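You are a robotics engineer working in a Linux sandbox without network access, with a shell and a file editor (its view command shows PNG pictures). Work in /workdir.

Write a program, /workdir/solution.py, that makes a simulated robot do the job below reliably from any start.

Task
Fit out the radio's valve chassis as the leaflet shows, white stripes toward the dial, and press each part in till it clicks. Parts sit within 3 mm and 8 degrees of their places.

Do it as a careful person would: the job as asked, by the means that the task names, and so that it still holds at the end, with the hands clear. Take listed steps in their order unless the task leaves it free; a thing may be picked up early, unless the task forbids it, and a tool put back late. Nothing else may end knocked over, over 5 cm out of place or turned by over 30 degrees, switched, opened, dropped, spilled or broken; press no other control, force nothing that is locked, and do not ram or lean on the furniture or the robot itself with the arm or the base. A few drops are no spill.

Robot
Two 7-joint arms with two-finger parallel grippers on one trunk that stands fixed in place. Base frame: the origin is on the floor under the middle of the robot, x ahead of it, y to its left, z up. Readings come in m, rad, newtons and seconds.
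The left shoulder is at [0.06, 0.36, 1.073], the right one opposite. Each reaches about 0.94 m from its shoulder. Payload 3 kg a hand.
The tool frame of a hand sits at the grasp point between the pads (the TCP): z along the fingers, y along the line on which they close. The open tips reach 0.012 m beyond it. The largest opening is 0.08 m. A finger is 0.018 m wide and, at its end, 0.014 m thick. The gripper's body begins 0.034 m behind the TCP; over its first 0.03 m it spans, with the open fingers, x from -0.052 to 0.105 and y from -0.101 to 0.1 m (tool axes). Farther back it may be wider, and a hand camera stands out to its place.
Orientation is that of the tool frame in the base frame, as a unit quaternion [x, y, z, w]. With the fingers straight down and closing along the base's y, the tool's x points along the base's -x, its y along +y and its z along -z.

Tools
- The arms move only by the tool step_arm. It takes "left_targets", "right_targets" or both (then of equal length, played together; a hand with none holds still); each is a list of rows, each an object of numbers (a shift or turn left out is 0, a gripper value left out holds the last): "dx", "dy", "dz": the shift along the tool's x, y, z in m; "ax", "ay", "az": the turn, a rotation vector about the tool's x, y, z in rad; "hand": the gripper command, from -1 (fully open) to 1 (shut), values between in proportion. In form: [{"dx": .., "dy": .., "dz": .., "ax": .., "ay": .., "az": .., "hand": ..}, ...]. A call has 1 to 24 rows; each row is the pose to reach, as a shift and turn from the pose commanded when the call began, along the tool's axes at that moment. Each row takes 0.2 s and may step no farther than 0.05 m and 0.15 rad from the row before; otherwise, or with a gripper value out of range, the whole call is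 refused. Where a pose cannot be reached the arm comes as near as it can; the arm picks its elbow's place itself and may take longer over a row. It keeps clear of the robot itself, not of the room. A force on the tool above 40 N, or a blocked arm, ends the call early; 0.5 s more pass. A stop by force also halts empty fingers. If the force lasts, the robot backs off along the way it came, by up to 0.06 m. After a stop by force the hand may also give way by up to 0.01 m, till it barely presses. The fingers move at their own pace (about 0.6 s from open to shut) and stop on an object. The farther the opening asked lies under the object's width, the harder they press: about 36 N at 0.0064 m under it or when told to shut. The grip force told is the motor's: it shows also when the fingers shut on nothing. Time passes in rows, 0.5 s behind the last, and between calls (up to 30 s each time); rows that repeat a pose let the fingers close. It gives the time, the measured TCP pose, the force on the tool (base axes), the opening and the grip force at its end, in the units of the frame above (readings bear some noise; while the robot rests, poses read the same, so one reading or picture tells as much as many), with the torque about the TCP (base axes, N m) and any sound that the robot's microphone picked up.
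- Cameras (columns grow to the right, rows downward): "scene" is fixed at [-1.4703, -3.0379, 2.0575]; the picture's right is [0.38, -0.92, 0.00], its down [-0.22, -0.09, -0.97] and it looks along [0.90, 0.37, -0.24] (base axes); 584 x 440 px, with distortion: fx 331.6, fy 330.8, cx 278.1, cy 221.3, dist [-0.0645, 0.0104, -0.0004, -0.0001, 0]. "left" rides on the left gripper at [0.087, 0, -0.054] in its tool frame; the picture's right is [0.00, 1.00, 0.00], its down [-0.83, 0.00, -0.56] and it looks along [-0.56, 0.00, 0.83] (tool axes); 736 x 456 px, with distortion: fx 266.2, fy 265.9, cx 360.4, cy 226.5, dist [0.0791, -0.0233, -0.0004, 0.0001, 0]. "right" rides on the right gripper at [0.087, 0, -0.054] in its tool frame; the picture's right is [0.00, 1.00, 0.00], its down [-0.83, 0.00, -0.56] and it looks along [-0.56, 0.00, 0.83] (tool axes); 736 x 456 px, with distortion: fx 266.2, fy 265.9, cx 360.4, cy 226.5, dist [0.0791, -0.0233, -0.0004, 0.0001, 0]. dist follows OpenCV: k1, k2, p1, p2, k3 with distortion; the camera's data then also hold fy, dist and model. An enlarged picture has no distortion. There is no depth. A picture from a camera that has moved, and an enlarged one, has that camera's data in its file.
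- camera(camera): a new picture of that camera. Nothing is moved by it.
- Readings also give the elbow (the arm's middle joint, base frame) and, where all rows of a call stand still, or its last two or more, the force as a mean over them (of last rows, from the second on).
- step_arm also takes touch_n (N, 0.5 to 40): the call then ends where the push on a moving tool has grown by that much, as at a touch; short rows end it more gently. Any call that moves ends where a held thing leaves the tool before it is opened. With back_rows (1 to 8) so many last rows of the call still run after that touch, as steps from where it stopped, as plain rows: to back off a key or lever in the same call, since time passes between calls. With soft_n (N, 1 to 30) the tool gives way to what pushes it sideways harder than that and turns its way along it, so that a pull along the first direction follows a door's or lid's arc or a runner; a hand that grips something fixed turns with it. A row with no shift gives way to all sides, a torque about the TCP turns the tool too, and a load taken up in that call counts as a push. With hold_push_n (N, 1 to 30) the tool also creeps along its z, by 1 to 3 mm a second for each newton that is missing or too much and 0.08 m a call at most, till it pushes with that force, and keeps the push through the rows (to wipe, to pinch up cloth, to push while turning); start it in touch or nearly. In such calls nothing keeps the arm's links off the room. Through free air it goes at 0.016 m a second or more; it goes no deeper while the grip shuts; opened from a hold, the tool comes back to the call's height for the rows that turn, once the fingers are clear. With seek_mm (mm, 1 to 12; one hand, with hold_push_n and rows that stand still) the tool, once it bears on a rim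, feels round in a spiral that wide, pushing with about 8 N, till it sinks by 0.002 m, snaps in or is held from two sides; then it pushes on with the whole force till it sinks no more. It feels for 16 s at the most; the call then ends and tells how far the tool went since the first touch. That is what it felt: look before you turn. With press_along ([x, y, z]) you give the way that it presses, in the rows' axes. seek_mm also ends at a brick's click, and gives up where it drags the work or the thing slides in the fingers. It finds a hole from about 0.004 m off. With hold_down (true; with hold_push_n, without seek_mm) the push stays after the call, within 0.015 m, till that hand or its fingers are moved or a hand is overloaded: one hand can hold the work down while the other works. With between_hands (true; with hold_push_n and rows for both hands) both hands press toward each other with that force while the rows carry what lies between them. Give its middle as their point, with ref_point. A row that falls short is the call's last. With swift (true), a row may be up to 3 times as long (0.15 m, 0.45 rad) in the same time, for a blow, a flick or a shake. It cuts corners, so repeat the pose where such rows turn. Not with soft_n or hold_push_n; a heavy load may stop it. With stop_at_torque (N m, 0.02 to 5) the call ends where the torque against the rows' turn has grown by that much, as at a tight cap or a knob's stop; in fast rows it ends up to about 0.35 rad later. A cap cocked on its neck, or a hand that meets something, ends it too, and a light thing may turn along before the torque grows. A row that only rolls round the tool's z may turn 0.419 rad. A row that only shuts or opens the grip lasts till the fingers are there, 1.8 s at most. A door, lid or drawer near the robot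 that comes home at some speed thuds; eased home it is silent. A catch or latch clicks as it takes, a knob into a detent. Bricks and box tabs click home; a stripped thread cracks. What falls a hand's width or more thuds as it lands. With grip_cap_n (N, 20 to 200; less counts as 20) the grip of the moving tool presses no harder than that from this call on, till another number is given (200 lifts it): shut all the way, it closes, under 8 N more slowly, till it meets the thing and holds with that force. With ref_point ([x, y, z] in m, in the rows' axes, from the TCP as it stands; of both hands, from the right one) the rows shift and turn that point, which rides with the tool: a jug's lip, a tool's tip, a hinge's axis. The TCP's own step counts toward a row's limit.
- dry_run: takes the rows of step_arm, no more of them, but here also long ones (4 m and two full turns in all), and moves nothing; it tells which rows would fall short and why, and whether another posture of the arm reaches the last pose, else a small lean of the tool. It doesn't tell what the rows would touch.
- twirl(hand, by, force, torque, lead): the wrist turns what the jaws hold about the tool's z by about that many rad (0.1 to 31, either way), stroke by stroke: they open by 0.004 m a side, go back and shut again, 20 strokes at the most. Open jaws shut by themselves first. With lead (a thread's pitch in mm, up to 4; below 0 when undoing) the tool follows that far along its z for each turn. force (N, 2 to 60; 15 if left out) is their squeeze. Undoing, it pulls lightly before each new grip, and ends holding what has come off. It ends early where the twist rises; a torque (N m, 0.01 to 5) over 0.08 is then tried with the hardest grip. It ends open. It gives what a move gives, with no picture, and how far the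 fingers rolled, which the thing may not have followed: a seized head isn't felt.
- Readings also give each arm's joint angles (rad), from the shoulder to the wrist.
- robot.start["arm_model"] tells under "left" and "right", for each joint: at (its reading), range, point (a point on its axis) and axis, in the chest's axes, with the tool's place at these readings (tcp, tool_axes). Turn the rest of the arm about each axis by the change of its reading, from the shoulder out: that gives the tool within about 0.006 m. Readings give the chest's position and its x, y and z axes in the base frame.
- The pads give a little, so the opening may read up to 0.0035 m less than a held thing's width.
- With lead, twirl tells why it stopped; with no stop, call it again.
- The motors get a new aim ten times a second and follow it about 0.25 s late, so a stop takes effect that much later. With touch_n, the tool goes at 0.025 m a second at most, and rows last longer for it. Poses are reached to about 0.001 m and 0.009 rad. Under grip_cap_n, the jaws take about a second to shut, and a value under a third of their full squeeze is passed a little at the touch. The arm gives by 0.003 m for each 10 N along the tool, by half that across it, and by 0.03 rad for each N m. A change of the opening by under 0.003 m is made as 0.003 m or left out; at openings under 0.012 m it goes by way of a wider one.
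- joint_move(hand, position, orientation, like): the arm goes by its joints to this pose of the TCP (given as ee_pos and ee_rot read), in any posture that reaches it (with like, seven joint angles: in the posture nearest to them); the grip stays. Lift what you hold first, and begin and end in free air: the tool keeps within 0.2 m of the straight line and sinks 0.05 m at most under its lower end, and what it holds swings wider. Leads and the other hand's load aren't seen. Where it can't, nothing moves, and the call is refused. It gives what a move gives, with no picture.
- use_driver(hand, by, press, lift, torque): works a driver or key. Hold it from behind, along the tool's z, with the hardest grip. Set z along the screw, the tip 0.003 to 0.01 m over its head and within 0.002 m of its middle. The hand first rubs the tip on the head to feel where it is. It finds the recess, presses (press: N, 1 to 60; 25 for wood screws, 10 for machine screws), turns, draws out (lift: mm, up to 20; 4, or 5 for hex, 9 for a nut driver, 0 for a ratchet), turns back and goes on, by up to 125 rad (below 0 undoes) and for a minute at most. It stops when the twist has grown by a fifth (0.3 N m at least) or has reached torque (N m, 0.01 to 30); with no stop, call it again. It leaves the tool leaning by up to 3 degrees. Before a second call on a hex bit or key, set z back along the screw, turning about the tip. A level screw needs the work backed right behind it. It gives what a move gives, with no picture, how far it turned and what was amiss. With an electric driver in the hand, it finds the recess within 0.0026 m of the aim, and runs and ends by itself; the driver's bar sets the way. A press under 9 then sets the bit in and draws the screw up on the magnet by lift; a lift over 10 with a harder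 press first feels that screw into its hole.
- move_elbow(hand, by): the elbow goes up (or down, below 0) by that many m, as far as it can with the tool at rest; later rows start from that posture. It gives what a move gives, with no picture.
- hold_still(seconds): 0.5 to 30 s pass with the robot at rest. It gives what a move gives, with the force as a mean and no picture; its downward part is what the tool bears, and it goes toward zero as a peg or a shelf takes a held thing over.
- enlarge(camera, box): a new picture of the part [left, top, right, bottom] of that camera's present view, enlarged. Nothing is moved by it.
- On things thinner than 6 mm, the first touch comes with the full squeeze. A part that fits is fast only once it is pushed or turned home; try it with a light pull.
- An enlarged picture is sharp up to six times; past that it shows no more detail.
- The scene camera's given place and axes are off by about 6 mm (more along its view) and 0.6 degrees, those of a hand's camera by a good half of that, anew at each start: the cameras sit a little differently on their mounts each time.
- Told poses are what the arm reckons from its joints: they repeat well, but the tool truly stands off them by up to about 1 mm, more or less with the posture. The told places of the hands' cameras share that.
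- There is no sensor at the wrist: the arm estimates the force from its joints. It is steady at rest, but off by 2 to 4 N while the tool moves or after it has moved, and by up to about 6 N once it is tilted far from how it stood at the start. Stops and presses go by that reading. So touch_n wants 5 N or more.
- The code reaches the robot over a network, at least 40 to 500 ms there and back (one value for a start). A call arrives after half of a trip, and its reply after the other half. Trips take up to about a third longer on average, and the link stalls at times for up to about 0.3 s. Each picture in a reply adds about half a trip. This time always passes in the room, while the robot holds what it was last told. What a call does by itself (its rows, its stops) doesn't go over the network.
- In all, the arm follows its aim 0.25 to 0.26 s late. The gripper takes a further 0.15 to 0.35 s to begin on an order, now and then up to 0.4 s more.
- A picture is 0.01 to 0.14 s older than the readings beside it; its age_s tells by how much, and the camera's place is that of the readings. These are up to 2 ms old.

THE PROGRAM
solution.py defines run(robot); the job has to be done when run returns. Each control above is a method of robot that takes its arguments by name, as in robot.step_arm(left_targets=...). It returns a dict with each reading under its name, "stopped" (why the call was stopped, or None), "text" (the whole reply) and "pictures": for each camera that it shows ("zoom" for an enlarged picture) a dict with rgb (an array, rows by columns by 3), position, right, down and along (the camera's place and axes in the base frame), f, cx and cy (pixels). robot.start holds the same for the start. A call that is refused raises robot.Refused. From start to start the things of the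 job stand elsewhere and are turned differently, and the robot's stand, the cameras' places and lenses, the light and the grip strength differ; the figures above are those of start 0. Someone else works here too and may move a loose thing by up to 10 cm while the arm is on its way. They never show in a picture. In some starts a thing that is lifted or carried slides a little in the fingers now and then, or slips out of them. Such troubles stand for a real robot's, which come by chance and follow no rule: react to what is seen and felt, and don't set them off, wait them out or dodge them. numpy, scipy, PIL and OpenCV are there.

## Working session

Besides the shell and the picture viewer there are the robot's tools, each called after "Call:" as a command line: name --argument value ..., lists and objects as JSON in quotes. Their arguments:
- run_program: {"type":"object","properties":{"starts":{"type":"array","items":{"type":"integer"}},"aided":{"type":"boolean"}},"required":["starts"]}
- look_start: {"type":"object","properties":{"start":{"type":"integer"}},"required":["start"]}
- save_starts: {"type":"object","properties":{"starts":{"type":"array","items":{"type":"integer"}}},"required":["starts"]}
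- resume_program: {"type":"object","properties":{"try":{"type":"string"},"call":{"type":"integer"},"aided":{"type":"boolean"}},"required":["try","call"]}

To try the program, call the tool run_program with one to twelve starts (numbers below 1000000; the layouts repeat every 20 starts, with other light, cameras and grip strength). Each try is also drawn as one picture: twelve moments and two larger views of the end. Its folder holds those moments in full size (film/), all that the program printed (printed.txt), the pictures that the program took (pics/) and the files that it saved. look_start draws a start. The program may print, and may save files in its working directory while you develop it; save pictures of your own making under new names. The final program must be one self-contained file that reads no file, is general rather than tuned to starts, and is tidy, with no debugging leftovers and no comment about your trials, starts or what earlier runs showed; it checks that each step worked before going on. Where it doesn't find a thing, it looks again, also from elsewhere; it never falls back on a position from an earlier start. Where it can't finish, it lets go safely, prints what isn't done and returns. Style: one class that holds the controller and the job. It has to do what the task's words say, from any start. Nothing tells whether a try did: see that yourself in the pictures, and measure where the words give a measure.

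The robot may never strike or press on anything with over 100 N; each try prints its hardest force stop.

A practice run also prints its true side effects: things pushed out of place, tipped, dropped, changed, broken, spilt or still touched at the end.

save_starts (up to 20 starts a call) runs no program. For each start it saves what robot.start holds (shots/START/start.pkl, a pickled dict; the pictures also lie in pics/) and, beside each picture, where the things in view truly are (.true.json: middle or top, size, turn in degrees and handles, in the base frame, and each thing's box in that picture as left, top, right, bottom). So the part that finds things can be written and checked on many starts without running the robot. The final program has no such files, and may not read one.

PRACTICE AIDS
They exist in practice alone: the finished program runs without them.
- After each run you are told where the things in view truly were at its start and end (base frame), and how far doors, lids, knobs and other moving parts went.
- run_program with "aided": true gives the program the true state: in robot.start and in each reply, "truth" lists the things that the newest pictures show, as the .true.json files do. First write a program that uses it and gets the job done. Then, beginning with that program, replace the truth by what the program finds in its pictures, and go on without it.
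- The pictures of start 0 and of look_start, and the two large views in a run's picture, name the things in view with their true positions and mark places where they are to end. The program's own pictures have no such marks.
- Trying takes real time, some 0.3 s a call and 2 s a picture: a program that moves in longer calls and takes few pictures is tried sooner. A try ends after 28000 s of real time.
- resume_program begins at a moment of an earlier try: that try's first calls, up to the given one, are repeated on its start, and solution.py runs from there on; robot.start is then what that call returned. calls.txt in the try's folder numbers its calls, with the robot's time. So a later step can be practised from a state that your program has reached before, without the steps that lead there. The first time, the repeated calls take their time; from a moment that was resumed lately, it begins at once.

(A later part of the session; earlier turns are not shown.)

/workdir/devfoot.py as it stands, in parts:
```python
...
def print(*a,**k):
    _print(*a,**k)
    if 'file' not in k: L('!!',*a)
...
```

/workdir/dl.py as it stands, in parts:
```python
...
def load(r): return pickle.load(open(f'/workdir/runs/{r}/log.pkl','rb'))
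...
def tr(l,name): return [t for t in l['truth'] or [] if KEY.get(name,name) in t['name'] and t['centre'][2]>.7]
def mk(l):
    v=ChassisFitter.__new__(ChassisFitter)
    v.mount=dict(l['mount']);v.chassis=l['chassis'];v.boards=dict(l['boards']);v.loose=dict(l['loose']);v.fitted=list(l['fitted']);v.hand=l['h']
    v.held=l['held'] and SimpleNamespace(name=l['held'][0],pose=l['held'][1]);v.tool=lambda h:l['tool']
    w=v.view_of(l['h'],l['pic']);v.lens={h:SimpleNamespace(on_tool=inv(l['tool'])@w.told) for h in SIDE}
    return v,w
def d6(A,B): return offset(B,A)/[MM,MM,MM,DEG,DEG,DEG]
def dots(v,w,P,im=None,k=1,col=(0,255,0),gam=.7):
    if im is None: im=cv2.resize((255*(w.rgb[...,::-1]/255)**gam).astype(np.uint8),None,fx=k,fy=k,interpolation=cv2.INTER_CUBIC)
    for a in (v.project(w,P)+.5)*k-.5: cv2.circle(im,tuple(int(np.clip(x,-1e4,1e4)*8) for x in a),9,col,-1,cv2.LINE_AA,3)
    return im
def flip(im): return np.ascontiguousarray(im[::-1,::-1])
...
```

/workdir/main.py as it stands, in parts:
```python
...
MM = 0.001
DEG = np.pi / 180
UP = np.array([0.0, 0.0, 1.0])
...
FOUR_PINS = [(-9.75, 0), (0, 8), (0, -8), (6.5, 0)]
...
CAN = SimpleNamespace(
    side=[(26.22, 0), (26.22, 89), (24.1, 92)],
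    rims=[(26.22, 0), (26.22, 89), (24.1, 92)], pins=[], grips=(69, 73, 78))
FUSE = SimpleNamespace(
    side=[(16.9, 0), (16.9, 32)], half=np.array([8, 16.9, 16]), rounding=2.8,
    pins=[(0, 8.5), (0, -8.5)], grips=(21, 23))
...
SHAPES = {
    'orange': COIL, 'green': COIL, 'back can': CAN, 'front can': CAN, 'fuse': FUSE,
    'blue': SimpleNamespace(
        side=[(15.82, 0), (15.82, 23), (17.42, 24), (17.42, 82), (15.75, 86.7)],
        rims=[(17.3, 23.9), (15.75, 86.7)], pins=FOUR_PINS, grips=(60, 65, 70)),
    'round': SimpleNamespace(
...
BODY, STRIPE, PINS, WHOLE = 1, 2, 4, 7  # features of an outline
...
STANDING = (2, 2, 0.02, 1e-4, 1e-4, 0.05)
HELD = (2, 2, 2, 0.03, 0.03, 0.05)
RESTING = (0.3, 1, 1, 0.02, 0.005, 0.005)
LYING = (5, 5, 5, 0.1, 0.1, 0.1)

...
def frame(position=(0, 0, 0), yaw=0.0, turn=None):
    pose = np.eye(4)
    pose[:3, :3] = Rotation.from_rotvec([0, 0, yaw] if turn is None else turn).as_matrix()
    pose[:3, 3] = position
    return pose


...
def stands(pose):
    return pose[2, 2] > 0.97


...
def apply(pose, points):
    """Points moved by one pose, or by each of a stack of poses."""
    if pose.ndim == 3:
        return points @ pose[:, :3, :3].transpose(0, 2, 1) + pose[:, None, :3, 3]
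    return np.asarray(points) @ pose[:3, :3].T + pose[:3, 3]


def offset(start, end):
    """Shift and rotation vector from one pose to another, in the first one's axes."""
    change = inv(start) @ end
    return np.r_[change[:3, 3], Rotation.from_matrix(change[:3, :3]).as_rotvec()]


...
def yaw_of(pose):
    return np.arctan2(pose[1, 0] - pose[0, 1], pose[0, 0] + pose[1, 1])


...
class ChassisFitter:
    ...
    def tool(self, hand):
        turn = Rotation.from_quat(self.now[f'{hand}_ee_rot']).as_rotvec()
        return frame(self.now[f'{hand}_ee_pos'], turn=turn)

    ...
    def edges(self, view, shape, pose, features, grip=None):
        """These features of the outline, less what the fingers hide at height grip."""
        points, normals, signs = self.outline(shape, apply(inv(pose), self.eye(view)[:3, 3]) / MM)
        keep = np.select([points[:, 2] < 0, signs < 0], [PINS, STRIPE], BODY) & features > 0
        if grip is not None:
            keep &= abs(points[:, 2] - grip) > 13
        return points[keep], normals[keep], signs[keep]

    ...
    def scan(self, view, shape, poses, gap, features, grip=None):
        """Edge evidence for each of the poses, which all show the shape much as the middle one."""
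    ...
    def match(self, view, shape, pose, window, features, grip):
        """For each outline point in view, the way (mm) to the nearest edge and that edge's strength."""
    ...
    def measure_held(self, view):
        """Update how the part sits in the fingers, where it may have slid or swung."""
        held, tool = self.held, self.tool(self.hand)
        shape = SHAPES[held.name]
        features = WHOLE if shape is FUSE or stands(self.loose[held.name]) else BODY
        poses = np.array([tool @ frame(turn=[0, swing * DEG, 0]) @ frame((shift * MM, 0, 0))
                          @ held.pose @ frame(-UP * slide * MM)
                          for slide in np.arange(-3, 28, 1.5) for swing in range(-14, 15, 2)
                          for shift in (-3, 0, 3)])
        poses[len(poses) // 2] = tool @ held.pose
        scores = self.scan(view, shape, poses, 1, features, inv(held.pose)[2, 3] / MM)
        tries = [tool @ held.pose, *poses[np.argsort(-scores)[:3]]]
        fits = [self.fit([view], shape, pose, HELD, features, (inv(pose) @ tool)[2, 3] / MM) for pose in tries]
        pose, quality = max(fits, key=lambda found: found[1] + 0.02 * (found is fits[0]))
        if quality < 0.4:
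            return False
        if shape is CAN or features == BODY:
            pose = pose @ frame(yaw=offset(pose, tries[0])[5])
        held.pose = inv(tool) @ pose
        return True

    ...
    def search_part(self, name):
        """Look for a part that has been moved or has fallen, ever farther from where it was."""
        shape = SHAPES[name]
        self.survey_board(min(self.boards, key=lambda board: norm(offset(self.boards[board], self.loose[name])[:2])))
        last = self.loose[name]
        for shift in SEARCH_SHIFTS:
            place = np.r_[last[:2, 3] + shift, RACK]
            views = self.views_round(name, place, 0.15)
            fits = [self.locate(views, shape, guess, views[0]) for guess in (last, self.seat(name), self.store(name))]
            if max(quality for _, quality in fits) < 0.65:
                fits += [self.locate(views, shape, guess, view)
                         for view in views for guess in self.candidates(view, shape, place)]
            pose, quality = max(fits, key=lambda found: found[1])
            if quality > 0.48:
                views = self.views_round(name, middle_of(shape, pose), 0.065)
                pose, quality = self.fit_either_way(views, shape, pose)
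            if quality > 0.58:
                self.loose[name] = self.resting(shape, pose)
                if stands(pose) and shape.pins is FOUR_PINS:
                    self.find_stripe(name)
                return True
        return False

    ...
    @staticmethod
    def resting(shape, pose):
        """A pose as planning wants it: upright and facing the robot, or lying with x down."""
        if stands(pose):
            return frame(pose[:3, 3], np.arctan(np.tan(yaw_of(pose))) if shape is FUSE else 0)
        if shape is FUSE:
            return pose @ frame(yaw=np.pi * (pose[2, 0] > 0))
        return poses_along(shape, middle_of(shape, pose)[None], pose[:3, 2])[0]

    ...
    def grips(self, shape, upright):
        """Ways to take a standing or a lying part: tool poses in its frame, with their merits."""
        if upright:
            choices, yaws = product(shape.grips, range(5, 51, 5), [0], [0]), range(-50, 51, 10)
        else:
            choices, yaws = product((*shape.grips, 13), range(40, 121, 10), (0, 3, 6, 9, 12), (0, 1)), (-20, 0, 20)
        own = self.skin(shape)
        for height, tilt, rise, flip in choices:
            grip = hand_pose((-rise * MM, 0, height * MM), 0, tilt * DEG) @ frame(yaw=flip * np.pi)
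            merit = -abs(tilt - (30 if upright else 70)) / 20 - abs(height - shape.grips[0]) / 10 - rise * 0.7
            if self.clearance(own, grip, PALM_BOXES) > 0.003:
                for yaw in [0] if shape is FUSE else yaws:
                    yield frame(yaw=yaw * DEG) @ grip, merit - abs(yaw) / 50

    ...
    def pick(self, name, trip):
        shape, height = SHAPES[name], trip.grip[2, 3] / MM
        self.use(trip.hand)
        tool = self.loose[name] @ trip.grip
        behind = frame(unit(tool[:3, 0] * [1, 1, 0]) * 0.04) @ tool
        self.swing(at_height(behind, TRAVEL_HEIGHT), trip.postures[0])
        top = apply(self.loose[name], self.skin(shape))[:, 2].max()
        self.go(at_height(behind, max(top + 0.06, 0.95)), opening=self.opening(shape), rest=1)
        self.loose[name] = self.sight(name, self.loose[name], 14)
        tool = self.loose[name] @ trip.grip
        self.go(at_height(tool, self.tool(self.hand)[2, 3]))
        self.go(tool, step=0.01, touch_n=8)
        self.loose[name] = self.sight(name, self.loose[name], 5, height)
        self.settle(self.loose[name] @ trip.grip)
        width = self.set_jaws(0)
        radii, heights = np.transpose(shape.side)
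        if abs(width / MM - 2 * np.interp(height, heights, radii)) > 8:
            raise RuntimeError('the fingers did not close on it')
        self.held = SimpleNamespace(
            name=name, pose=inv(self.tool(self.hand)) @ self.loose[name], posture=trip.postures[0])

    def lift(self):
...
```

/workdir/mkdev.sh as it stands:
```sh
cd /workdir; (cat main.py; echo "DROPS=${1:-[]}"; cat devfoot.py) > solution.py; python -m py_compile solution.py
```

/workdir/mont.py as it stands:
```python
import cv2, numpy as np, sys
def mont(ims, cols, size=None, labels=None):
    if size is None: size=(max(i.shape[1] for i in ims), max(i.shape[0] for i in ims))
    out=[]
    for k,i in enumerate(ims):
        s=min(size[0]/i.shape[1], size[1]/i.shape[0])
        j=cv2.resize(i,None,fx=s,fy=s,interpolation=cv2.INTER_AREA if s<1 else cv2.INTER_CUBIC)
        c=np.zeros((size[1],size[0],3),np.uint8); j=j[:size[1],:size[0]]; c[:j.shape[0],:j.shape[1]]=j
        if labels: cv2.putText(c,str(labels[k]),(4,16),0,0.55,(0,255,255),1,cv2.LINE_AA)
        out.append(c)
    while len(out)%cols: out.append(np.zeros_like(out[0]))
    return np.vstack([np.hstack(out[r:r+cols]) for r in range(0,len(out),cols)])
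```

```bash
cd /workdir && python - <<'E'
s=open('main.py').read()
old=s[s.index("        poses = np.array([tool @ frame(turn=[0, swing * DEG, 0])"):s.index("        fits = [self.fit([view], shape, pose, HELD")]
new='''        changes = product(np.arange(-3, 28, 1.5), range(-14, 15, 2), range(-4, 5, 2), (-3, 0, 3))
        poses = np.array([tool @ frame((shift * MM, 0, 0), turn=[roll * DEG, pitch * DEG, 0])
                          @ held.pose @ frame(-UP * slide * MM) for slide, pitch, roll, shift in changes])
        poses[len(poses) // 2] = tool @ held.pose
        scores = self.scan(view, shape, poses, 1.3, features, inv(held.pose)[2, 3] / MM)
        tries = [tool @ held.pose, *poses[np.argsort(-scores)[:5]]]
'''
s=s.replace(old,new)
open('main.py','w').write(s)
E
cat > t15.py <<'E'
from dl import *
from multiprocessing import Pool
def one(r):
    out=[]
    for i,l in enumerate(load(r)):
        if not l['tag'].startswith('aim') or not l['held']: continue
        v,w=mk(l);n=v.held.name;H0=v.held.pose;qs=[];f=v.fit
        def fit(*a,**k):
            x=f(*a,**k);qs.append(x[1]);return x
        v.fit=fit;t0=time.time();ok=v.measure_held(w);T=l['tool']@v.held.pose
        ts=tr(l,n)
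        if not ts: continue
        t=min(ts,key=lambda t:norm(np.array(t['centre'][:2])-T[:2,3]));H=t['foot_top_z'][1]-t['foot_top_z'][0];pin=.016*bool(SHAPES[n].pins)
        e=(apply(T,[0,0,H/2-pin])-t['centre'])*1000
        out.append((r,i,n,ok,max(qs),e,d6(v.held.pose,H0),time.time()-t0))
    return out
if __name__=='__main__':
    R=sorted(p.split('/')[1] for p in glob.glob('runs/01[47]_*/log.pkl'))
    O=sum(Pool(8).map(one,R),[])
    E=np.array([o[5] for o in O]);print(len(O),'rms',np.sqrt((E**2).mean(0)),'time',np.mean([o[7] for o in O]))
    for o in O:
        if norm(o[5][:2])>1.8 or abs(o[5][2])>2.5 or o[4]<.55 or abs(o[6][2])>5: print(*o[:4],'%.2f'%o[4],o[5],o[6])
E
nproc; OMP_NUM_THREADS=1 python t15.py
```

```text
2
284 rms [0.9 0.8 0.9] time 1.3191287332857158
014_start11 25 back can True 0.64 [-0.7 -0.1 -2.8] [-0.6  0.2 -3.7  0.5  0.8  0. ]
014_start11 43 blue True 0.96 [ 0.1  1.1 -0.4] [  0.3   0.8 -15.6  -0.4  -0.1  -2.7]
014_start16 13 orange True 0.94 [1.5 1.7 0.1] [-0.2  0.8  0.4 -0.2  0.3 -0.1]
014_start16 29 back can True 0.74 [ 0.2 -0.4 -2.8] [ 1.7 -1.1 -2.  -1.4 -1.6  0. ]
014_start16 76 red True 0.90 [2.6 0.7 0.3] [ 0.5  0.  -0.4 -0.3  0.9 -0.2]
014_start17 13 orange True 0.96 [ 1.2  1.8 -0.7] [-0.1  1.4 -0.2 -0.2  0.2  0.2]
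014_start17 17 green True 0.95 [ 0.8  1.3 -0.6] [  0.2   1.2 -13.9   0.2   0.8   0.6]
014_start17 18 green True 0.94 [1.1 2.3 0.7] [ 0.   0.2 -0.3 -0.1 -0.3 -0.1]
014_start17 22 green True 0.89 [ 0.7  2.2 -0.1] [  2.6   1.7 -21.5  -0.3  -0.7   1.2]
014_start17 23 green True 0.93 [1.3 2.  0.7] [ 0.2  0.1 -0.2  0.1  1.   0. ]
014_start17 31 back can True 0.76 [ 2.   1.4 -1.1] [ 1.7  1.2 -0.4  0.  -0.3  0. ]
014_start17 32 back can True 0.74 [ 1.4  1.3 -0.9] [-0.4 -0.2 -0.3  0.1  0.3  0. ]
014_start17 33 back can True 0.79 [ 2.1  1.1 -0.1] [ 0.4  0.2  0.5 -0.1 -0.   0. ]
014_start17 46 front can True 0.83 [ 1.3  2.  -0.9] [ 0.2  2.2 -0.9  0.4 -0.2  0. ]
014_start17 47 front can True 0.85 [0.6 2.2 0.3] [-0.1 -0.2  0.7 -0.1 -0.1  0. ]
014_start17 51 blue True 0.94 [ 2.   1.1 -0.4] [ 1.   1.6  0.  -0.4 -0.6 -0.4]
014_start17 52 blue True 0.94 [ 2.4  1.5 -0. ] [-0.2 -0.3 -0.3 -0.1  0.6 -0.7]
014_start17 53 blue True 0.95 [2.1 1.3 0.3] [ 0.3  0.2 -0.1  0.5 -0.1  0.3]
014_start17 63 round True 0.91 [1.4 1.7 1. ] [ 0.3 -0.   0.5 -1.5  1.2 -0.2]
014_start17 64 round True 0.91 [ 1.7  1.9 -0.1] [-0.1  0.3 -0.1  0.1  0.1  0.3]
014_start17 68 tall True 0.90 [0.3 1.9 0.2] [ 0.2  0.5 -0.4 -0.4 -0.6 -0.5]
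014_start17 69 tall True 0.83 [-1.8  0.9 -0.2] [-0.5 -0.   0.8  0.1 -0.9  1.3]
014_start17 75 tall True 0.90 [ 0.4  2.2 -0.1] [-2.4  1.9 -5.3 -0.2  1.1 -4.5]
014_start17 76 tall True 0.89 [-0.6  2.3  0.6] [ 0.4  0.3 -3.1 -0.1 -1.1 -1.5]
014_start17 80 fuse True 0.89 [-0.5  1.9 -0.6] [ 0.1  0.5 -0.7  0.8  2.   0.7]
014_start17 85 grey True 0.91 [ 0.9  2.  -0.1] [-0.1  0.5 -0.5 -1.  -0.3 -0. ]
014_start17 89 red True 0.91 [ 2.3  1.3 -0.6] [ 1.4  0.3 -0.4 -0.9  1.   0.1]
014_start17 93 gold True 0.91 [ 1.1  1.5 -0.3] [ 2.   0.9 -0.4 -0.6 -0.2  1. ]
014_start17 94 gold True 0.91 [ 1.6  2.2 -0.4] [ 0.3 -0.1  0.3 -0.2 -0.1  0.2]
014_start18 21 back can True 0.77 [-1.4 -1.3  1.8] [-2.3  2.7  2.   4.1  1.  -0. ]
014_start18 22 back can True 0.86 [-1.1 -2.1  1.2] [ 2.2 -3.9 -2.1 -3.9 -1.9  0. ]
014_start18 32 front can True 0.77 [ 0.6 -2.5 -0.7] [ 0.2 -0.9 -0.2  0.4 -0.2  0. ]
014_start18 33 front can True 0.77 [ 0.3 -2.6 -0.1] [ 0.3  0.1 -0.4 -0.1 -0.1  0. ]
014_start18 58 grey True 0.94 [-0.7 -0.3  1.2] [ -0.1   1.6 -15.9   1.5  -0.3  -2.5]
014_start19 17 green True 0.83 [ 2.3 -0.3 -0.4] [ 1.3  0.7  0.2 -0.1 -0.4 -2.5]
014_start19 18 green True 0.85 [ 2.4 -0.1 -0.9] [ 0.2 -0.1 -0.3 -0.3 -0.2 -0.2]
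014_start19 26 back can True 0.75 [ 1.8  0.4 -0.7] [ 1.4  0.6 -0.4 -0.6 -0.7  0. ]
014_start19 27 back can True 0.84 [ 1.7  0.5 -0.4] [-0.2  0.3  0.2  0.1  0.4  0. ]
014_start19 40 blue True 0.90 [ 1.9  0.2 -0.4] [ 0.9 -0.2 -0.1 -1.  -0.1  0.4]
014_start19 44 round True 0.94 [1.6 1.  1.4] [ 0.2  0.6  1.  -1.2  1.4  0.6]
017_start11 35 back can True 0.84 [-0.2 -0.6 -0.9] [  1.   -0.3 -26.2  -0.2  -0.3   0. ]
017_start11 81 grey True 0.90 [-0.9 -0.4  0.5] [ -0.3   3.1 -18.5   1.9  -0.4   0.3]
017_start11 82 grey True 0.90 [-0.4 -1.2  4. ] [18.  11.7 -6.4  5.8 -9.8  4.5]
017_start11 89 red True 0.91 [ 1.9 -0.5 -0.3] [ 0.4  0.1 -0.4 -0.1 -0.2  0.2]
017_start17 46 round True 0.90 [-0.3  1.6  3.3] [ 0.8 -4.1  0.1 -5.  -1.8  2.7]
017_start25 22 back can True 0.61 [-0.6  0.2 -8.7] [-1.   0.6 -0.7  0.8  1.3 -0. ]
017_start6 24 back can True 0.52 [-0.2 -0.5  0.5] [ 0.3  0.2 -0.4  0.   0.1  0. ]
017_start6 25 back can True 0.52 [-0.  -0.7 -0.5] [ 0.  -0.2 -0.2  0.  -0.4  0. ]
```

```bash
cd /workdir && grep -n -A22 'back can right' runs/017_start25/dev.txt | cut -c1-150; cat > t14.py <<'E'
from dl import *
L=load('017_start25');ims=[]
for i in (20,21,22,27):
    l=L[i];v,w=mk(l);n=v.held.name;sh=SHAPES[n];T0=l['tool']@v.held.pose
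    v.measure_held(w);T=l['tool']@v.held.pose
    print(d6(T,T0),[t['centre'] for t in tr(l,n)],apply(T0,[0,0,.046])*1000)
    im=dots(v,w,apply(T,v.edges(w,sh,T,7)[0][::3]*MM));ims.append(flip(im))
cv2.imwrite('v/a.png',mont(ims,2))
E
python t14.py
```

```text
23:back can right pocket h69 y-50 t20 m16 cpu 1 t 127.3
24-  spot#18  [ 0.1 -3.1  0. ] q0.69 err[ 0.1 -1.1 -0. ] yaw1 tilt0
25-  spot#19  [0.3 0.4 0. ] q0.87 err[ 0.4 -0.8 -0. ] yaw1 tilt0
26-  held#20 [ 3.3 -1.7 -3.5 -2.9 -3.3  0. ] q0.69 err[-0.1 -0.7 -3.9] yaw0 tilt0 w 0.0533
27-  spot#20 pocket [0.4 0.1 0. ] q0.59 
28-  held#21 [-0.7  0.4 -7.5 -0.1 -0.   0. ] q0.60 err[-0.7  0.5 -8.2] yaw1 tilt5 w 0.0533
29-  spot#21 pocket [ 0.6 -0.1  0. ] q0.57 
30-  held#22 [-1.   0.7  9.5  1.7  2.2 -0. ] q0.75 err[ 0.1 -0.7  1.4] yaw0 tilt4 w 0.0533
31-  spot#22 pocket [-0.  -0.3  0. ] q0.58 
32-  held#23 [-0.7  0.8  1.   0.7  0.7  0. ] q0.60 err[ 0.5 -0.3  1.3] yaw1 tilt2 w 0.0533
33-  spot#23 pocket [-0.1  0.1  0. ] q0.60 
34-  push 6 gap -0.3 [-1.2, 1.6, 0.1]
35-  spot#24  [-0.2 -0.4  0. ] q0.81 err[-0.4 -0.7 -0. ] yaw0 tilt0
36-back can left seat h69 y0 t10 m17 cpu 0 t 173.3
37-  spot#25  [ 0. -0.  0.] q0.84 err[-0.4 -0.7 -0. ] yaw0 tilt0
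38-  spot#26  [-0.4 -0.   0. ] q0.82 err[-0.7 -0.7 -0. ] yaw0 tilt0
39-  held#27 [ 0.1 -0.1 -0.  -0.1  0.1  0. ] q0.58 err[-0.3 -0.6  0.4] yaw0 tilt0 w 0.0536
40-  chassis [ 0.2 -0.2 -0.3 -0.1]
41-  held#28 [-0.   0.1  0.1  0.  -0.3  0. ] q0.57 err[ 0.  -0.2 -0.3] yaw0 tilt0 w 0.0536
42-  chassis [-0.2  0.2  0.2 -0.1]
43-  push 6 gap 1.2 [-2.0, 0.0, 1.1]
44-   > heard: snap t 213.6
45-  push 22 gap -0.2 [-4.0, -1.2, 2.0]
[ 0.6  0.6 -0.7 -0.2 -0.1 -0. ] [[0.669, -0.129, 0.878], [0.814, -0.238, 0.798]] [ 668.1 -130.2  877.8]
[-1.1  0.9  2.2  0.8  0.8 -0. ] [[0.669, -0.129, 0.882], [0.814, -0.238, 0.798]] [ 669.  -129.2  878.2]
[-1.   0.6 -0.7  0.8  1.3 -0. ] [[0.669, -0.131, 0.889], [0.814, -0.238, 0.798]] [ 668.3 -130.8  878. ]
[ 0.1 -0.1 -0.  -0.1  0.1  0. ] [[0.832, 0.261, 0.931], [0.814, -0.238, 0.798]] [831.4 260.4 931.4]
```

View /workdir/v/a.png

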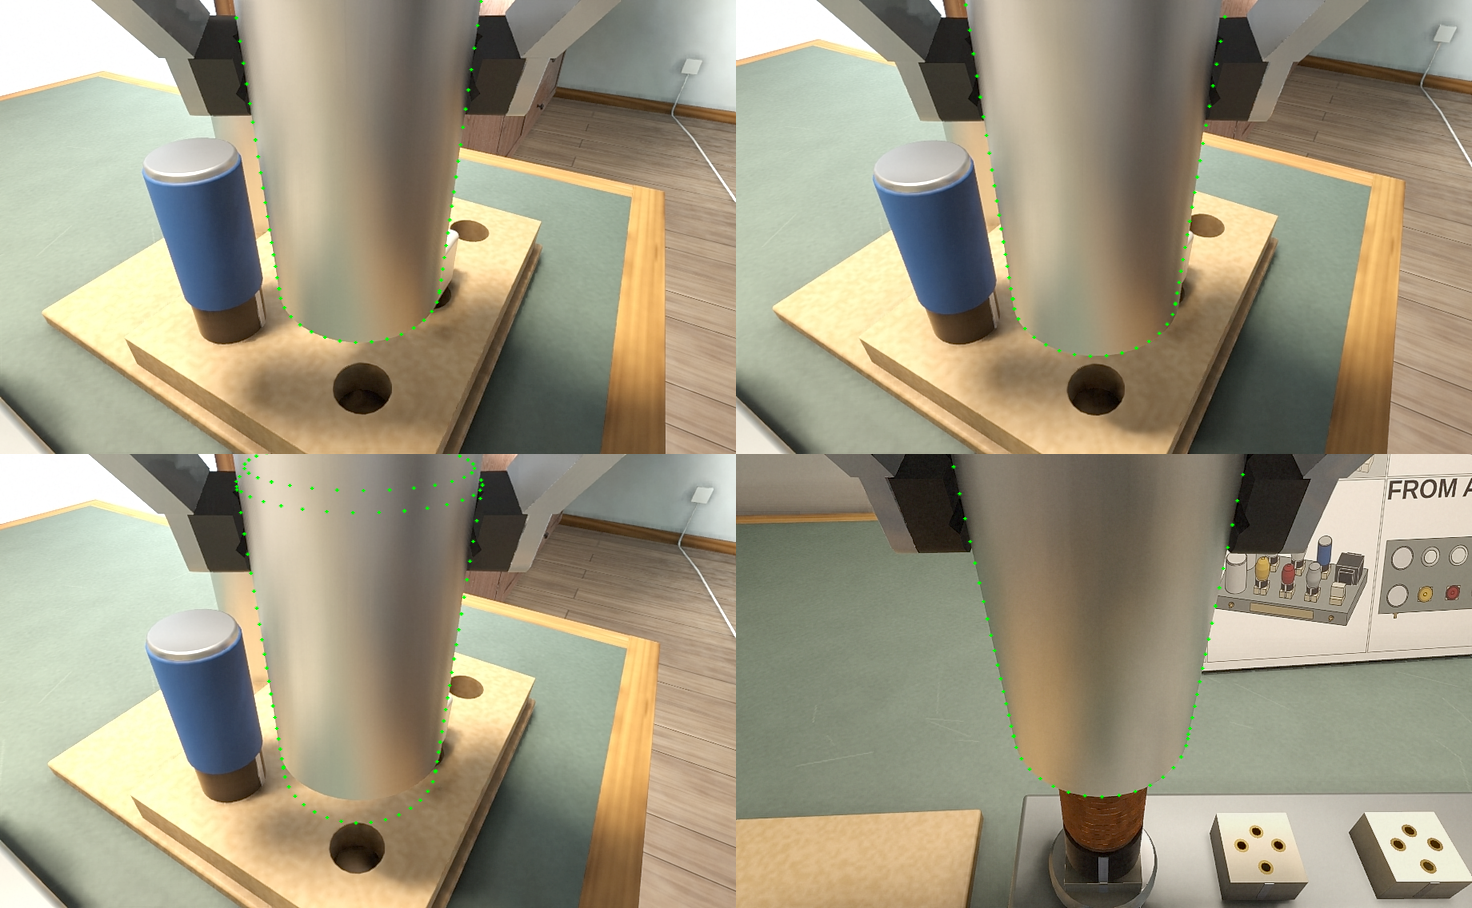

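```bash
cd /workdir && cat > t16.py <<'E'
from dl import *
R=sorted(p.split('/')[1] for p in glob.glob('runs/01[347]_*/log.pkl'))
D=collections.defaultdict(list)
for r in R:
    L=load(r)
    for i,l in enumerate(L):
        if l['tag'].startswith('aim') and l['held'] and L[i-1]['tag'].startswith('sight'):
            n=l['held'][0];T=l['tool']@l['held'][1];ts=tr(l,n)
            if not ts: continue
            t=min(ts,key=lambda t:norm(np.array(t['centre'][:2])-T[:2,3]));H=t['foot_top_z'][1]-t['foot_top_z'][0];pin=.016*bool(SHAPES[n].pins)
            e=(t['centre']-apply(T,[0,0,H/2-pin]))*1000
            D[n[-4:]].append(t['tilt'])
            if norm(e)>4.5 or t['tilt']>2: print(r,i,n,e,t['tilt'],round((t['yaw']+90-yaw_of(T)/DEG+180)%360-180))
for k in D: print(k,np.bincount(np.array(D[k],int)))
E
python t16.py
```

```text
013_start14 48 round [ 1.7 -0.1 -2.7] 4 3
014_start11 43 blue [  0.1   0.  -15.2] 0 -3
014_start17 17 green [ -0.   -0.2 -13.3] 0 1
014_start17 22 green [  1.9  -0.8 -21.4] 0 2
014_start17 75 tall [-1.5  0.1 -5.2] 0 -5
014_start18 58 grey [  0.4   1.  -17.1] 1 -2
014_start19 61 red [-0.4 -0.7 -3.3] 4 -2
014_start5 55 grey [-0.5 -0.  -4.8] 3 -1
017_start11 35 back can [  0.9   0.2 -25.3] 0 6
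017_start11 67 round [ 1.8 -0.7 -2.3] 3 2
017_start11 81 grey [  0.2   2.2 -19.1] 2 0
017_start11 88 red [ 0.7 -0.4 -1.5] 4 -1
017_start17 46 round [-0.3 -2.5 -3.4] 5 3
ange [15  2]
reen [22  3]
 can [51 12]
blue [14  3]
ound [7 3 2 1 1 1]
tall [ 9 11]
fuse [11  2]
grey [6 5 1 1]
red [7 2 2 0 2]
gold [9 4]
```

```bash
cd /workdir && python - <<'E'
s=open('main.py').read()
old=s[s.index("        changes = product(np.arange(-3, 28"):s.index("        held.pose = inv(tool) @ pose")]
new='''        gripped, pitches = tool @ held.gripped, [0] if shape is CAN else range(-10, 11, 2)
        changes = product(np.arange(-4, 30, 1.5), pitches, range(-4, 5, 2), (-2.5, 0, 2.5))
        poses = np.array([tool @ frame((shift * MM, 0, 0), turn=[roll * DEG, pitch * DEG, 0])
                          @ held.gripped @ frame(-UP * slide * MM) for slide, pitch, roll, shift in changes])
        scores = self.scan(view, shape, poses, 1.3, features, (inv(gripped) @ tool)[2, 3] / MM + 5)
        fits = [self.fit([view], shape, pose, HELD_CAN if shape is CAN else HELD, features,
                         (inv(pose) @ tool)[2, 3] / MM) for pose in [tool @ held.pose, *poses[np.argsort(-scores)[:5]]]]
        pose, quality = max(fits, key=lambda found: found[1] + 0.02 * (found is fits[0])
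                            - 0.5 * norm(offset(gripped, found[0])[3:5]))
        if quality < 0.4:
            return False
        if shape is CAN or features == BODY:
            pose = pose @ frame(yaw=offset(pose, gripped)[5])
'''
s=s.replace(old,new)
s=s.replace("HELD = (2, 2, 2, 0.03, 0.03, 0.05)\n","HELD = (2, 2, 2, 0.03, 0.03, 0.05)\nHELD_CAN = (1, 1, 3, 0.006, 0.004, 0.05)\n")
s=s.replace("""        self.held = SimpleNamespace(
            name=name, pose=inv(self.tool(self.hand)) @ self.loose[name], posture=trip.postures[0])
""","""        pose = inv(self.tool(self.hand)) @ self.loose[name]
        self.held = SimpleNamespace(name=name, pose=pose, gripped=pose, posture=trip.postures[0])
""")
open('main.py','w').write(s)
s=open('t15.py').read()
s=s.replace("    for i,l in enumerate(load(r)):\n","    LL=load(r)\n    for i,l in enumerate(LL):\n")
s=s.replace("        v.fit=fit;","        if LL[i-1]['tag'].startswith('sight'): G=H0\n        v.held.gripped=G;v.fit=fit;")
s=s.replace("out.append((r,i,n,ok,max(qs),e,d6(v.held.pose,H0),time.time()-t0))","out.append((r,i,n,ok,max(qs),e,d6(v.held.pose,H0),time.time()-t0,np.degrees(np.arccos(T[2,2]))-t['tilt']))")
s=s.replace("if norm(o[5][:2])>1.8 or abs(o[5][2])>2.5 or o[4]<.55 or abs(o[6][2])>5: print(*o[:4],'%.2f'%o[4],o[5],o[6])","if norm(o[5][:2])>2.8 or abs(o[5][2])>1.8 or o[4]<.55 or abs(o[6][2])>5 or abs(o[8])>1.7: print(*o[:4],'%.2f'%o[4],o[5],o[6],'%.1f'%o[8])")
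s=s.replace("Pool(8)","Pool(2)")
open('t15.py','w').write(s)
E
OMP_NUM_THREADS=1 python t15.py
```

```text
284 rms [0.9 0.8 1.3] time 0.2748929564381989
014_start11 43 blue True 0.96 [ 0.1  1.1 -0.4] [  0.1   0.9 -15.6  -0.3   0.1  -2.8] 0.2
014_start16 29 back can True 0.63 [ 0.1 -0.4 -4.1] [ 0.4  0.1 -3.4 -0.  -0.   0. ] 0.2
014_start16 30 back can True 0.82 [-0.   0.6 -0.4] [-0.9  0.7  1.  -0.1  0.1  0. ] -1.9
014_start17 17 green True 0.95 [ 0.8  1.3 -0.6] [  0.2   1.2 -13.9   0.2   0.8   0.6] 0.8
014_start17 22 green True 0.90 [ 0.7  2.2 -0.1] [  2.7   1.7 -21.5  -0.3  -0.8   1.2] 0.7
014_start17 75 tall True 0.90 [0.5 2.2 0. ] [-2.6  1.7 -5.1 -0.5  1.4 -4.2] 1.3
014_start17 81 fuse True 0.88 [0.6 1.5 0.1] [ 0.   0.3 -0.1 -0.1 -0.   0.2] -3.8
014_start18 21 back can True 0.68 [-1.8  0.9  2.4] [-2.2  1.3  2.5  0.   0.  -0. ] -0.9
014_start18 58 grey True 0.93 [-0.7 -0.3  1.2] [ -0.3   1.5 -15.8   1.3  -0.   -2.4] 0.4
014_start5 55 grey True 0.93 [1.2 0.2 2.5] [-0.2 -0.5 -2.3 -1.1  1.4 -0.9] -0.6
017_start11 35 back can True 0.86 [-0.3 -0.4 -0.3] [  0.7  -0.1 -25.6  -0.1  -0.2   0. ] 0.3
017_start11 67 round True 0.94 [-0.6 -0.2  2.5] [ 2.7 -0.8  0.2  0.3 -2.5  1.2] -0.7
017_start11 81 grey True 0.90 [-0.9 -0.4  0.5] [ -0.3   3.1 -18.6   1.9  -0.4   0.3] -0.2
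017_start11 82 grey True 0.90 [-0.4 -1.2  4. ] [17.9 11.8 -6.4  5.8 -9.7  4.8] 0.6
017_start11 83 grey True 0.92 [0.4 0.  0.9] [ 7.1  5.4 -5.3  2.9 -1.5  4.6] 0.2
017_start16 57 fuse True 0.90 [0.8 0.6 0.8] [ 0.9 -0.2 -0.2 -0.  -0.3  0. ] -4.6
017_start17 46 round True 0.90 [0.1 0.7 3.2] [ 0.6 -3.9 -0.1 -3.3 -0.7  2.2] -1.6
017_start25 21 back can True 0.58 [-0.7  0.4 -9.5] [-3.6  2.8 -8.6  2.8  3.4  0. ] -0.2
017_start25 22 back can True 0.61 [-0.3 -0.3 -8.5] [-2.4  2.1 -0.4  2.9  3.3  0. ] 0.3
017_start25 54 fuse True 0.95 [-0.1  0.2  0.3] [-0.2  0.2  0.1 -0.2 -0.2 -0.1] -3.5
017_start6 24 back can True 0.52 [-0.2 -0.5  0.5] [ 0.3  0.2 -0.4  0.  -0.  -0. ] -0.4
017_start6 25 back can True 0.55 [  0.5  -0.7 -14.2] [  0.3  -0.2 -14.   -0.   -0.   -0. ] 0.1
```

```bash
cd /workdir && cat > t14.py <<'E'
from dl import *
ims=[]
for r,i in (('017_start6',25),('017_start25',21),('014_start16',29),('014_start18',21)):
    L=load(r);l=L[i];v,w=mk(l);n=v.held.name;sh=SHAPES[n]
    j=i
    while not L[j-1]['tag'].startswith('sight'): j-=1
    T=l['tool']@L[j]['held'][1]
    T,q=v.fit([w],sh,T,HELD_CAN,7,69)
    P,N,S,st,iv=v.match(w,sh,T,.5,7,69)
    good=st*(abs(S)<.75)>.5
    print(q,len(P),iv.sum(),good.sum())
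    im=dots(v,w,apply(T,P[good]*MM),gam=1);im=dots(v,w,apply(T,P[~good]*MM),im,col=(0,0,255));ims.append(flip(im))
cv2.imwrite('v/a.png',mont(ims,2))
E
python t14.py
```

```text
0.5162646039939073 290 124 110
0.5995694704334199 288 125 116
0.5989163951952172 290 128 123
0.585902613118889 227 124 100
```

View /workdir/v/a.png

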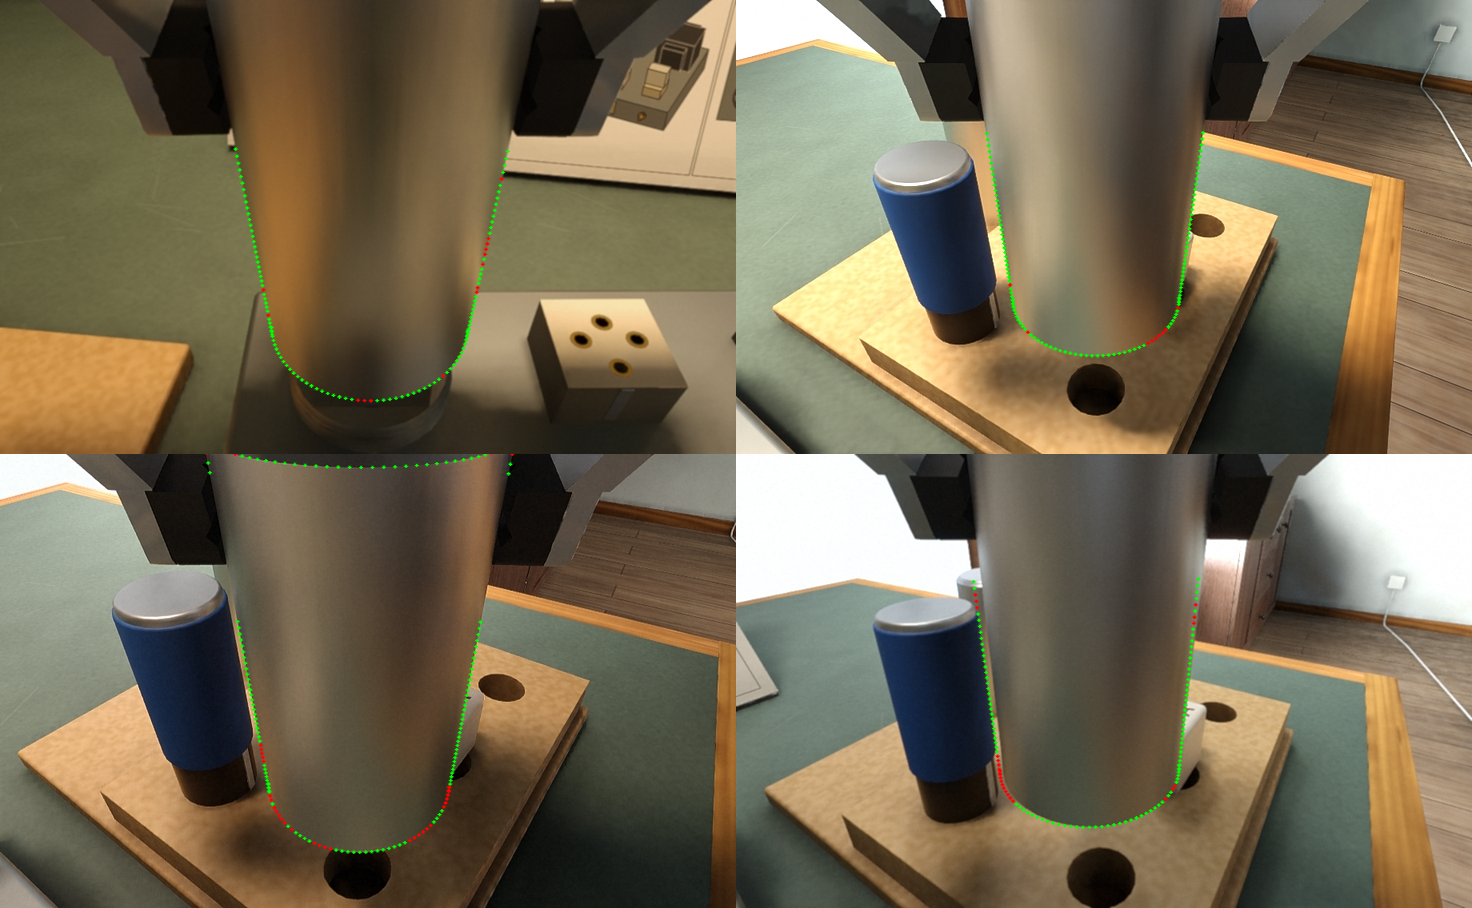

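```bash
cd /workdir && python - <<'E'
s=open('main.py').read()
s=s.replace("""            keep &= abs(points[:, 2] - grip) > 13
""","""            below = grip - points[:, 2]
            keep &= (below if shape is CAN else abs(below)) > 13
""")
s=s.replace("""            choices, yaws = product((*shape.grips, 13), range(40, 121, 10), (0, 3, 6, 9, 12), (0, 1)), (-20, 0, 20)
""","""            heights = (*shape.grips, 46 if shape is CAN else 13)
            choices, yaws = product(heights, range(40, 121, 10), (0, 3, 6, 9, 12), (0, 1)), (-20, 0, 20)
""")
s=s.replace("""                self.loose[name] = self.resting(shape, pose)
""","""                self.loose[name] = self.resting(shape, pose, yaw_of(last) if stands(last) else 0)
""")
s=s.replace("""    def resting(shape, pose):
        \"\"\"A pose as planning wants it: upright and facing the robot, or lying with x down.\"\"\"
        if stands(pose):
            return frame(pose[:3, 3], np.arctan(np.tan(yaw_of(pose))) if shape is FUSE else 0)
""","""    def resting(shape, pose, yaw):
        \"\"\"A pose as planning wants it: upright and, if round, turned by yaw, or lying with x down.\"\"\"
        if stands(pose):
            return frame(pose[:3, 3], np.arctan(np.tan(yaw_of(pose))) if shape is FUSE else yaw)
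""")
open('main.py','w').write(s)
E
OMP_NUM_THREADS=1 python t15.py
```

```text
284 rms [0.9 0.8 0.7] time 0.2867609220491329
014_start11 43 blue True 0.96 [ 0.1  1.1 -0.4] [  0.1   0.9 -15.6  -0.3   0.1  -2.8] 0.2
014_start16 30 back can True 0.82 [-0.   0.6 -0.4] [-0.9  0.7  1.  -0.1  0.1  0. ] -1.9
014_start17 17 green True 0.95 [ 0.8  1.3 -0.6] [  0.2   1.2 -13.9   0.2   0.8   0.6] 0.8
014_start17 22 green True 0.90 [ 0.7  2.2 -0.1] [  2.7   1.7 -21.5  -0.3  -0.8   1.2] 0.7
014_start17 75 tall True 0.90 [0.5 2.2 0. ] [-2.6  1.7 -5.1 -0.5  1.4 -4.2] 1.3
014_start17 81 fuse True 0.88 [0.6 1.5 0.1] [ 0.   0.3 -0.1 -0.1 -0.   0.2] -3.8
014_start18 21 back can True 0.68 [-1.8  0.9  2.4] [-2.2  1.3  2.5  0.   0.  -0. ] -0.9
014_start18 58 grey True 0.93 [-0.7 -0.3  1.2] [ -0.3   1.5 -15.8   1.3  -0.   -2.4] 0.4
014_start5 55 grey True 0.93 [1.2 0.2 2.5] [-0.2 -0.5 -2.3 -1.1  1.4 -0.9] -0.6
017_start11 35 back can True 0.86 [-0.4 -0.3 -0.1] [  0.6  -0.  -25.4  -0.   -0.1   0. ] 0.3
017_start11 67 round True 0.94 [-0.6 -0.2  2.5] [ 2.7 -0.8  0.2  0.3 -2.5  1.2] -0.7
017_start11 81 grey True 0.90 [-0.9 -0.4  0.5] [ -0.3   3.1 -18.6   1.9  -0.4   0.3] -0.2
017_start11 82 grey True 0.90 [-0.4 -1.2  4. ] [17.9 11.8 -6.4  5.8 -9.7  4.8] 0.6
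017_start11 83 grey True 0.92 [0.4 0.  0.9] [ 7.1  5.4 -5.3  2.9 -1.5  4.6] 0.2
017_start16 57 fuse True 0.90 [0.8 0.6 0.8] [ 0.9 -0.2 -0.2 -0.  -0.3  0. ] -4.6
017_start17 46 round True 0.90 [0.1 0.7 3.2] [ 0.6 -3.9 -0.1 -3.3 -0.7  2.2] -1.6
017_start25 21 back can True 0.83 [-0.  -0.4  2.9] [-2.9  2.2  3.8  2.8  3.4  0. ] -0.2
017_start25 22 back can True 0.80 [ 0.2 -0.9  2.7] [-1.8  1.5 10.8  2.9  3.4  0. ] 0.3
017_start25 54 fuse True 0.95 [-0.1  0.2  0.3] [-0.2  0.2  0.1 -0.2 -0.2 -0.1] -3.5
```

```bash
cd /workdir && python - <<'E'
s=open('main.py').read()
s=s.replace("HELD_CAN if shape is CAN else HELD","HELD if shape.pins is FOUR_PINS else HELD_SQUARELY").replace("HELD_CAN = ","HELD_SQUARELY = ")
open('main.py','w').write(s)
E
OMP_NUM_THREADS=1 python t15.py; grep -h -A6 '^fuse' runs/017*/dev.txt | grep 'held\|push 6'| cut -c1-150
```

```text
284 rms [0.9 0.8 0.7] time 0.20525064099002893
014_start11 43 blue True 0.96 [ 0.1  1.1 -0.4] [  0.1   0.9 -15.6  -0.3   0.1  -2.8] 0.2
014_start16 30 back can True 0.82 [-0.   0.6 -0.4] [-0.9  0.7  1.  -0.1  0.1  0. ] -1.9
014_start17 17 green True 0.95 [ 0.8  1.3 -0.6] [  0.2   1.2 -13.9   0.2   0.8   0.6] 0.8
014_start17 22 green True 0.90 [ 0.7  2.2 -0.1] [  2.7   1.7 -21.5  -0.3  -0.8   1.2] 0.7
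014_start17 75 tall True 0.90 [0.5 2.2 0. ] [-2.6  1.7 -5.1 -0.5  1.4 -4.2] 1.3
014_start17 81 fuse True 0.88 [0.6 1.5 0.1] [ 0.   0.3 -0.1 -0.  -0.   0.1] -3.8
014_start18 21 back can True 0.68 [-1.8  0.9  2.4] [-2.2  1.3  2.5  0.   0.  -0. ] -0.9
014_start18 58 grey True 0.93 [-0.7 -0.3  1.2] [ -0.3   1.5 -15.8   1.3  -0.   -2.4] 0.4
014_start5 55 grey True 0.93 [1.2 0.2 2.5] [-0.2 -0.5 -2.3 -1.1  1.4 -0.9] -0.6
017_start11 35 back can True 0.86 [-0.4 -0.3 -0.1] [  0.6  -0.  -25.4  -0.   -0.1   0. ] 0.3
017_start11 67 round True 0.94 [-0.6 -0.2  2.5] [ 2.7 -0.8  0.2  0.3 -2.5  1.2] -0.7
017_start11 77 fuse True 0.90 [-0.7 -0.3  0.6] [ 0.  -0.1 -0.1  0.   0.  -0. ] -1.8
017_start11 81 grey True 0.90 [-0.9 -0.4  0.5] [ -0.3   3.1 -18.6   1.9  -0.4   0.3] -0.2
017_start11 82 grey True 0.90 [-0.4 -1.2  4. ] [17.9 11.8 -6.4  5.8 -9.7  4.8] 0.6
017_start11 83 grey True 0.92 [0.4 0.  0.9] [ 7.1  5.4 -5.3  2.9 -1.5  4.6] 0.2
017_start16 57 fuse True 0.91 [0.4 0.6 0.9] [ 0.5 -0.2 -0.  -0.  -0.  -0.1] -4.6
017_start17 46 round True 0.90 [0.1 0.7 3.2] [ 0.6 -3.9 -0.1 -3.3 -0.7  2.2] -1.6
017_start25 21 back can True 0.83 [-0.  -0.4  2.9] [-2.9  2.2  3.8  2.8  3.4  0. ] -0.2
017_start25 22 back can True 0.80 [ 0.2 -0.9  2.7] [-1.8  1.5 10.8  2.9  3.4  0. ] 0.3
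017_start25 54 fuse True 0.96 [0.1 0.1 0.2] [-0.1  0.2  0.  -0.  -0.  -0. ] -3.5
  held#76 [-0.2  0.4  0.1  0.1  2.1  0.1] q0.91 err[-0.9  0.3 -0.9] yaw-0 tilt0 w 0.034
  held#77 [ 0.  -0.1 -0.1  0.1  0.2  0. ] q0.90 err[-0.7 -0.3  0.6] yaw-0 tilt2 w 0.034
  held#55 [-1.   0.9 -0.   0.8  5.6  0.1] q0.92 err[ 0.5  0.4 -0.2] yaw1 tilt1 w 0.034
  held#56 [ 0.1  0.1 -0.1  0.1 -0.1  0.1] q0.90 err[ 0.2  0.2 -0.3] yaw1 tilt5 w 0.034
  held#56 [-0.3 -0.4  0.4 -0.3  0.5  0.1] q0.91 err[-1.2  1.1  0.5] yaw0 tilt0 w 0.034
  push 6 gap 13.1 [-2.1, 2.7, 2.4]
  held#53 [ 0.3  0.9 -0.6  0.4  4.3  0.5] q0.93 err[ 1.  -0.5 -0.6] yaw0 tilt1 w 0.0338
  held#54 [-0.2  0.2  0.1 -0.2 -0.2 -0.1] q0.95 err[-0.1  0.2  0.3] yaw-0 tilt4 w 0.0338
  held#55 [-0.1  0.2  0.  -0.3  0.1 -0.4] q0.90 err[-0.1 -0.2  0. ] yaw-0 tilt0 w 0.034
  push 6 gap 10.5 [1.5, -0.4, 0.3]
  held#50 [-0.3  0.1 -0.4 -0.2  0.2  0. ] q0.93 err[-0.4 -0.7 -0.1] yaw-0 tilt0 w 0.034
  push 6 gap 10.5 [1.1, -0.6, 1.7]
```

```bash
cd /workdir; sh mkdev.sh "[['fuse'],['back can','front can'],['orange','green','blue']]"
```

```text
(no output)
```

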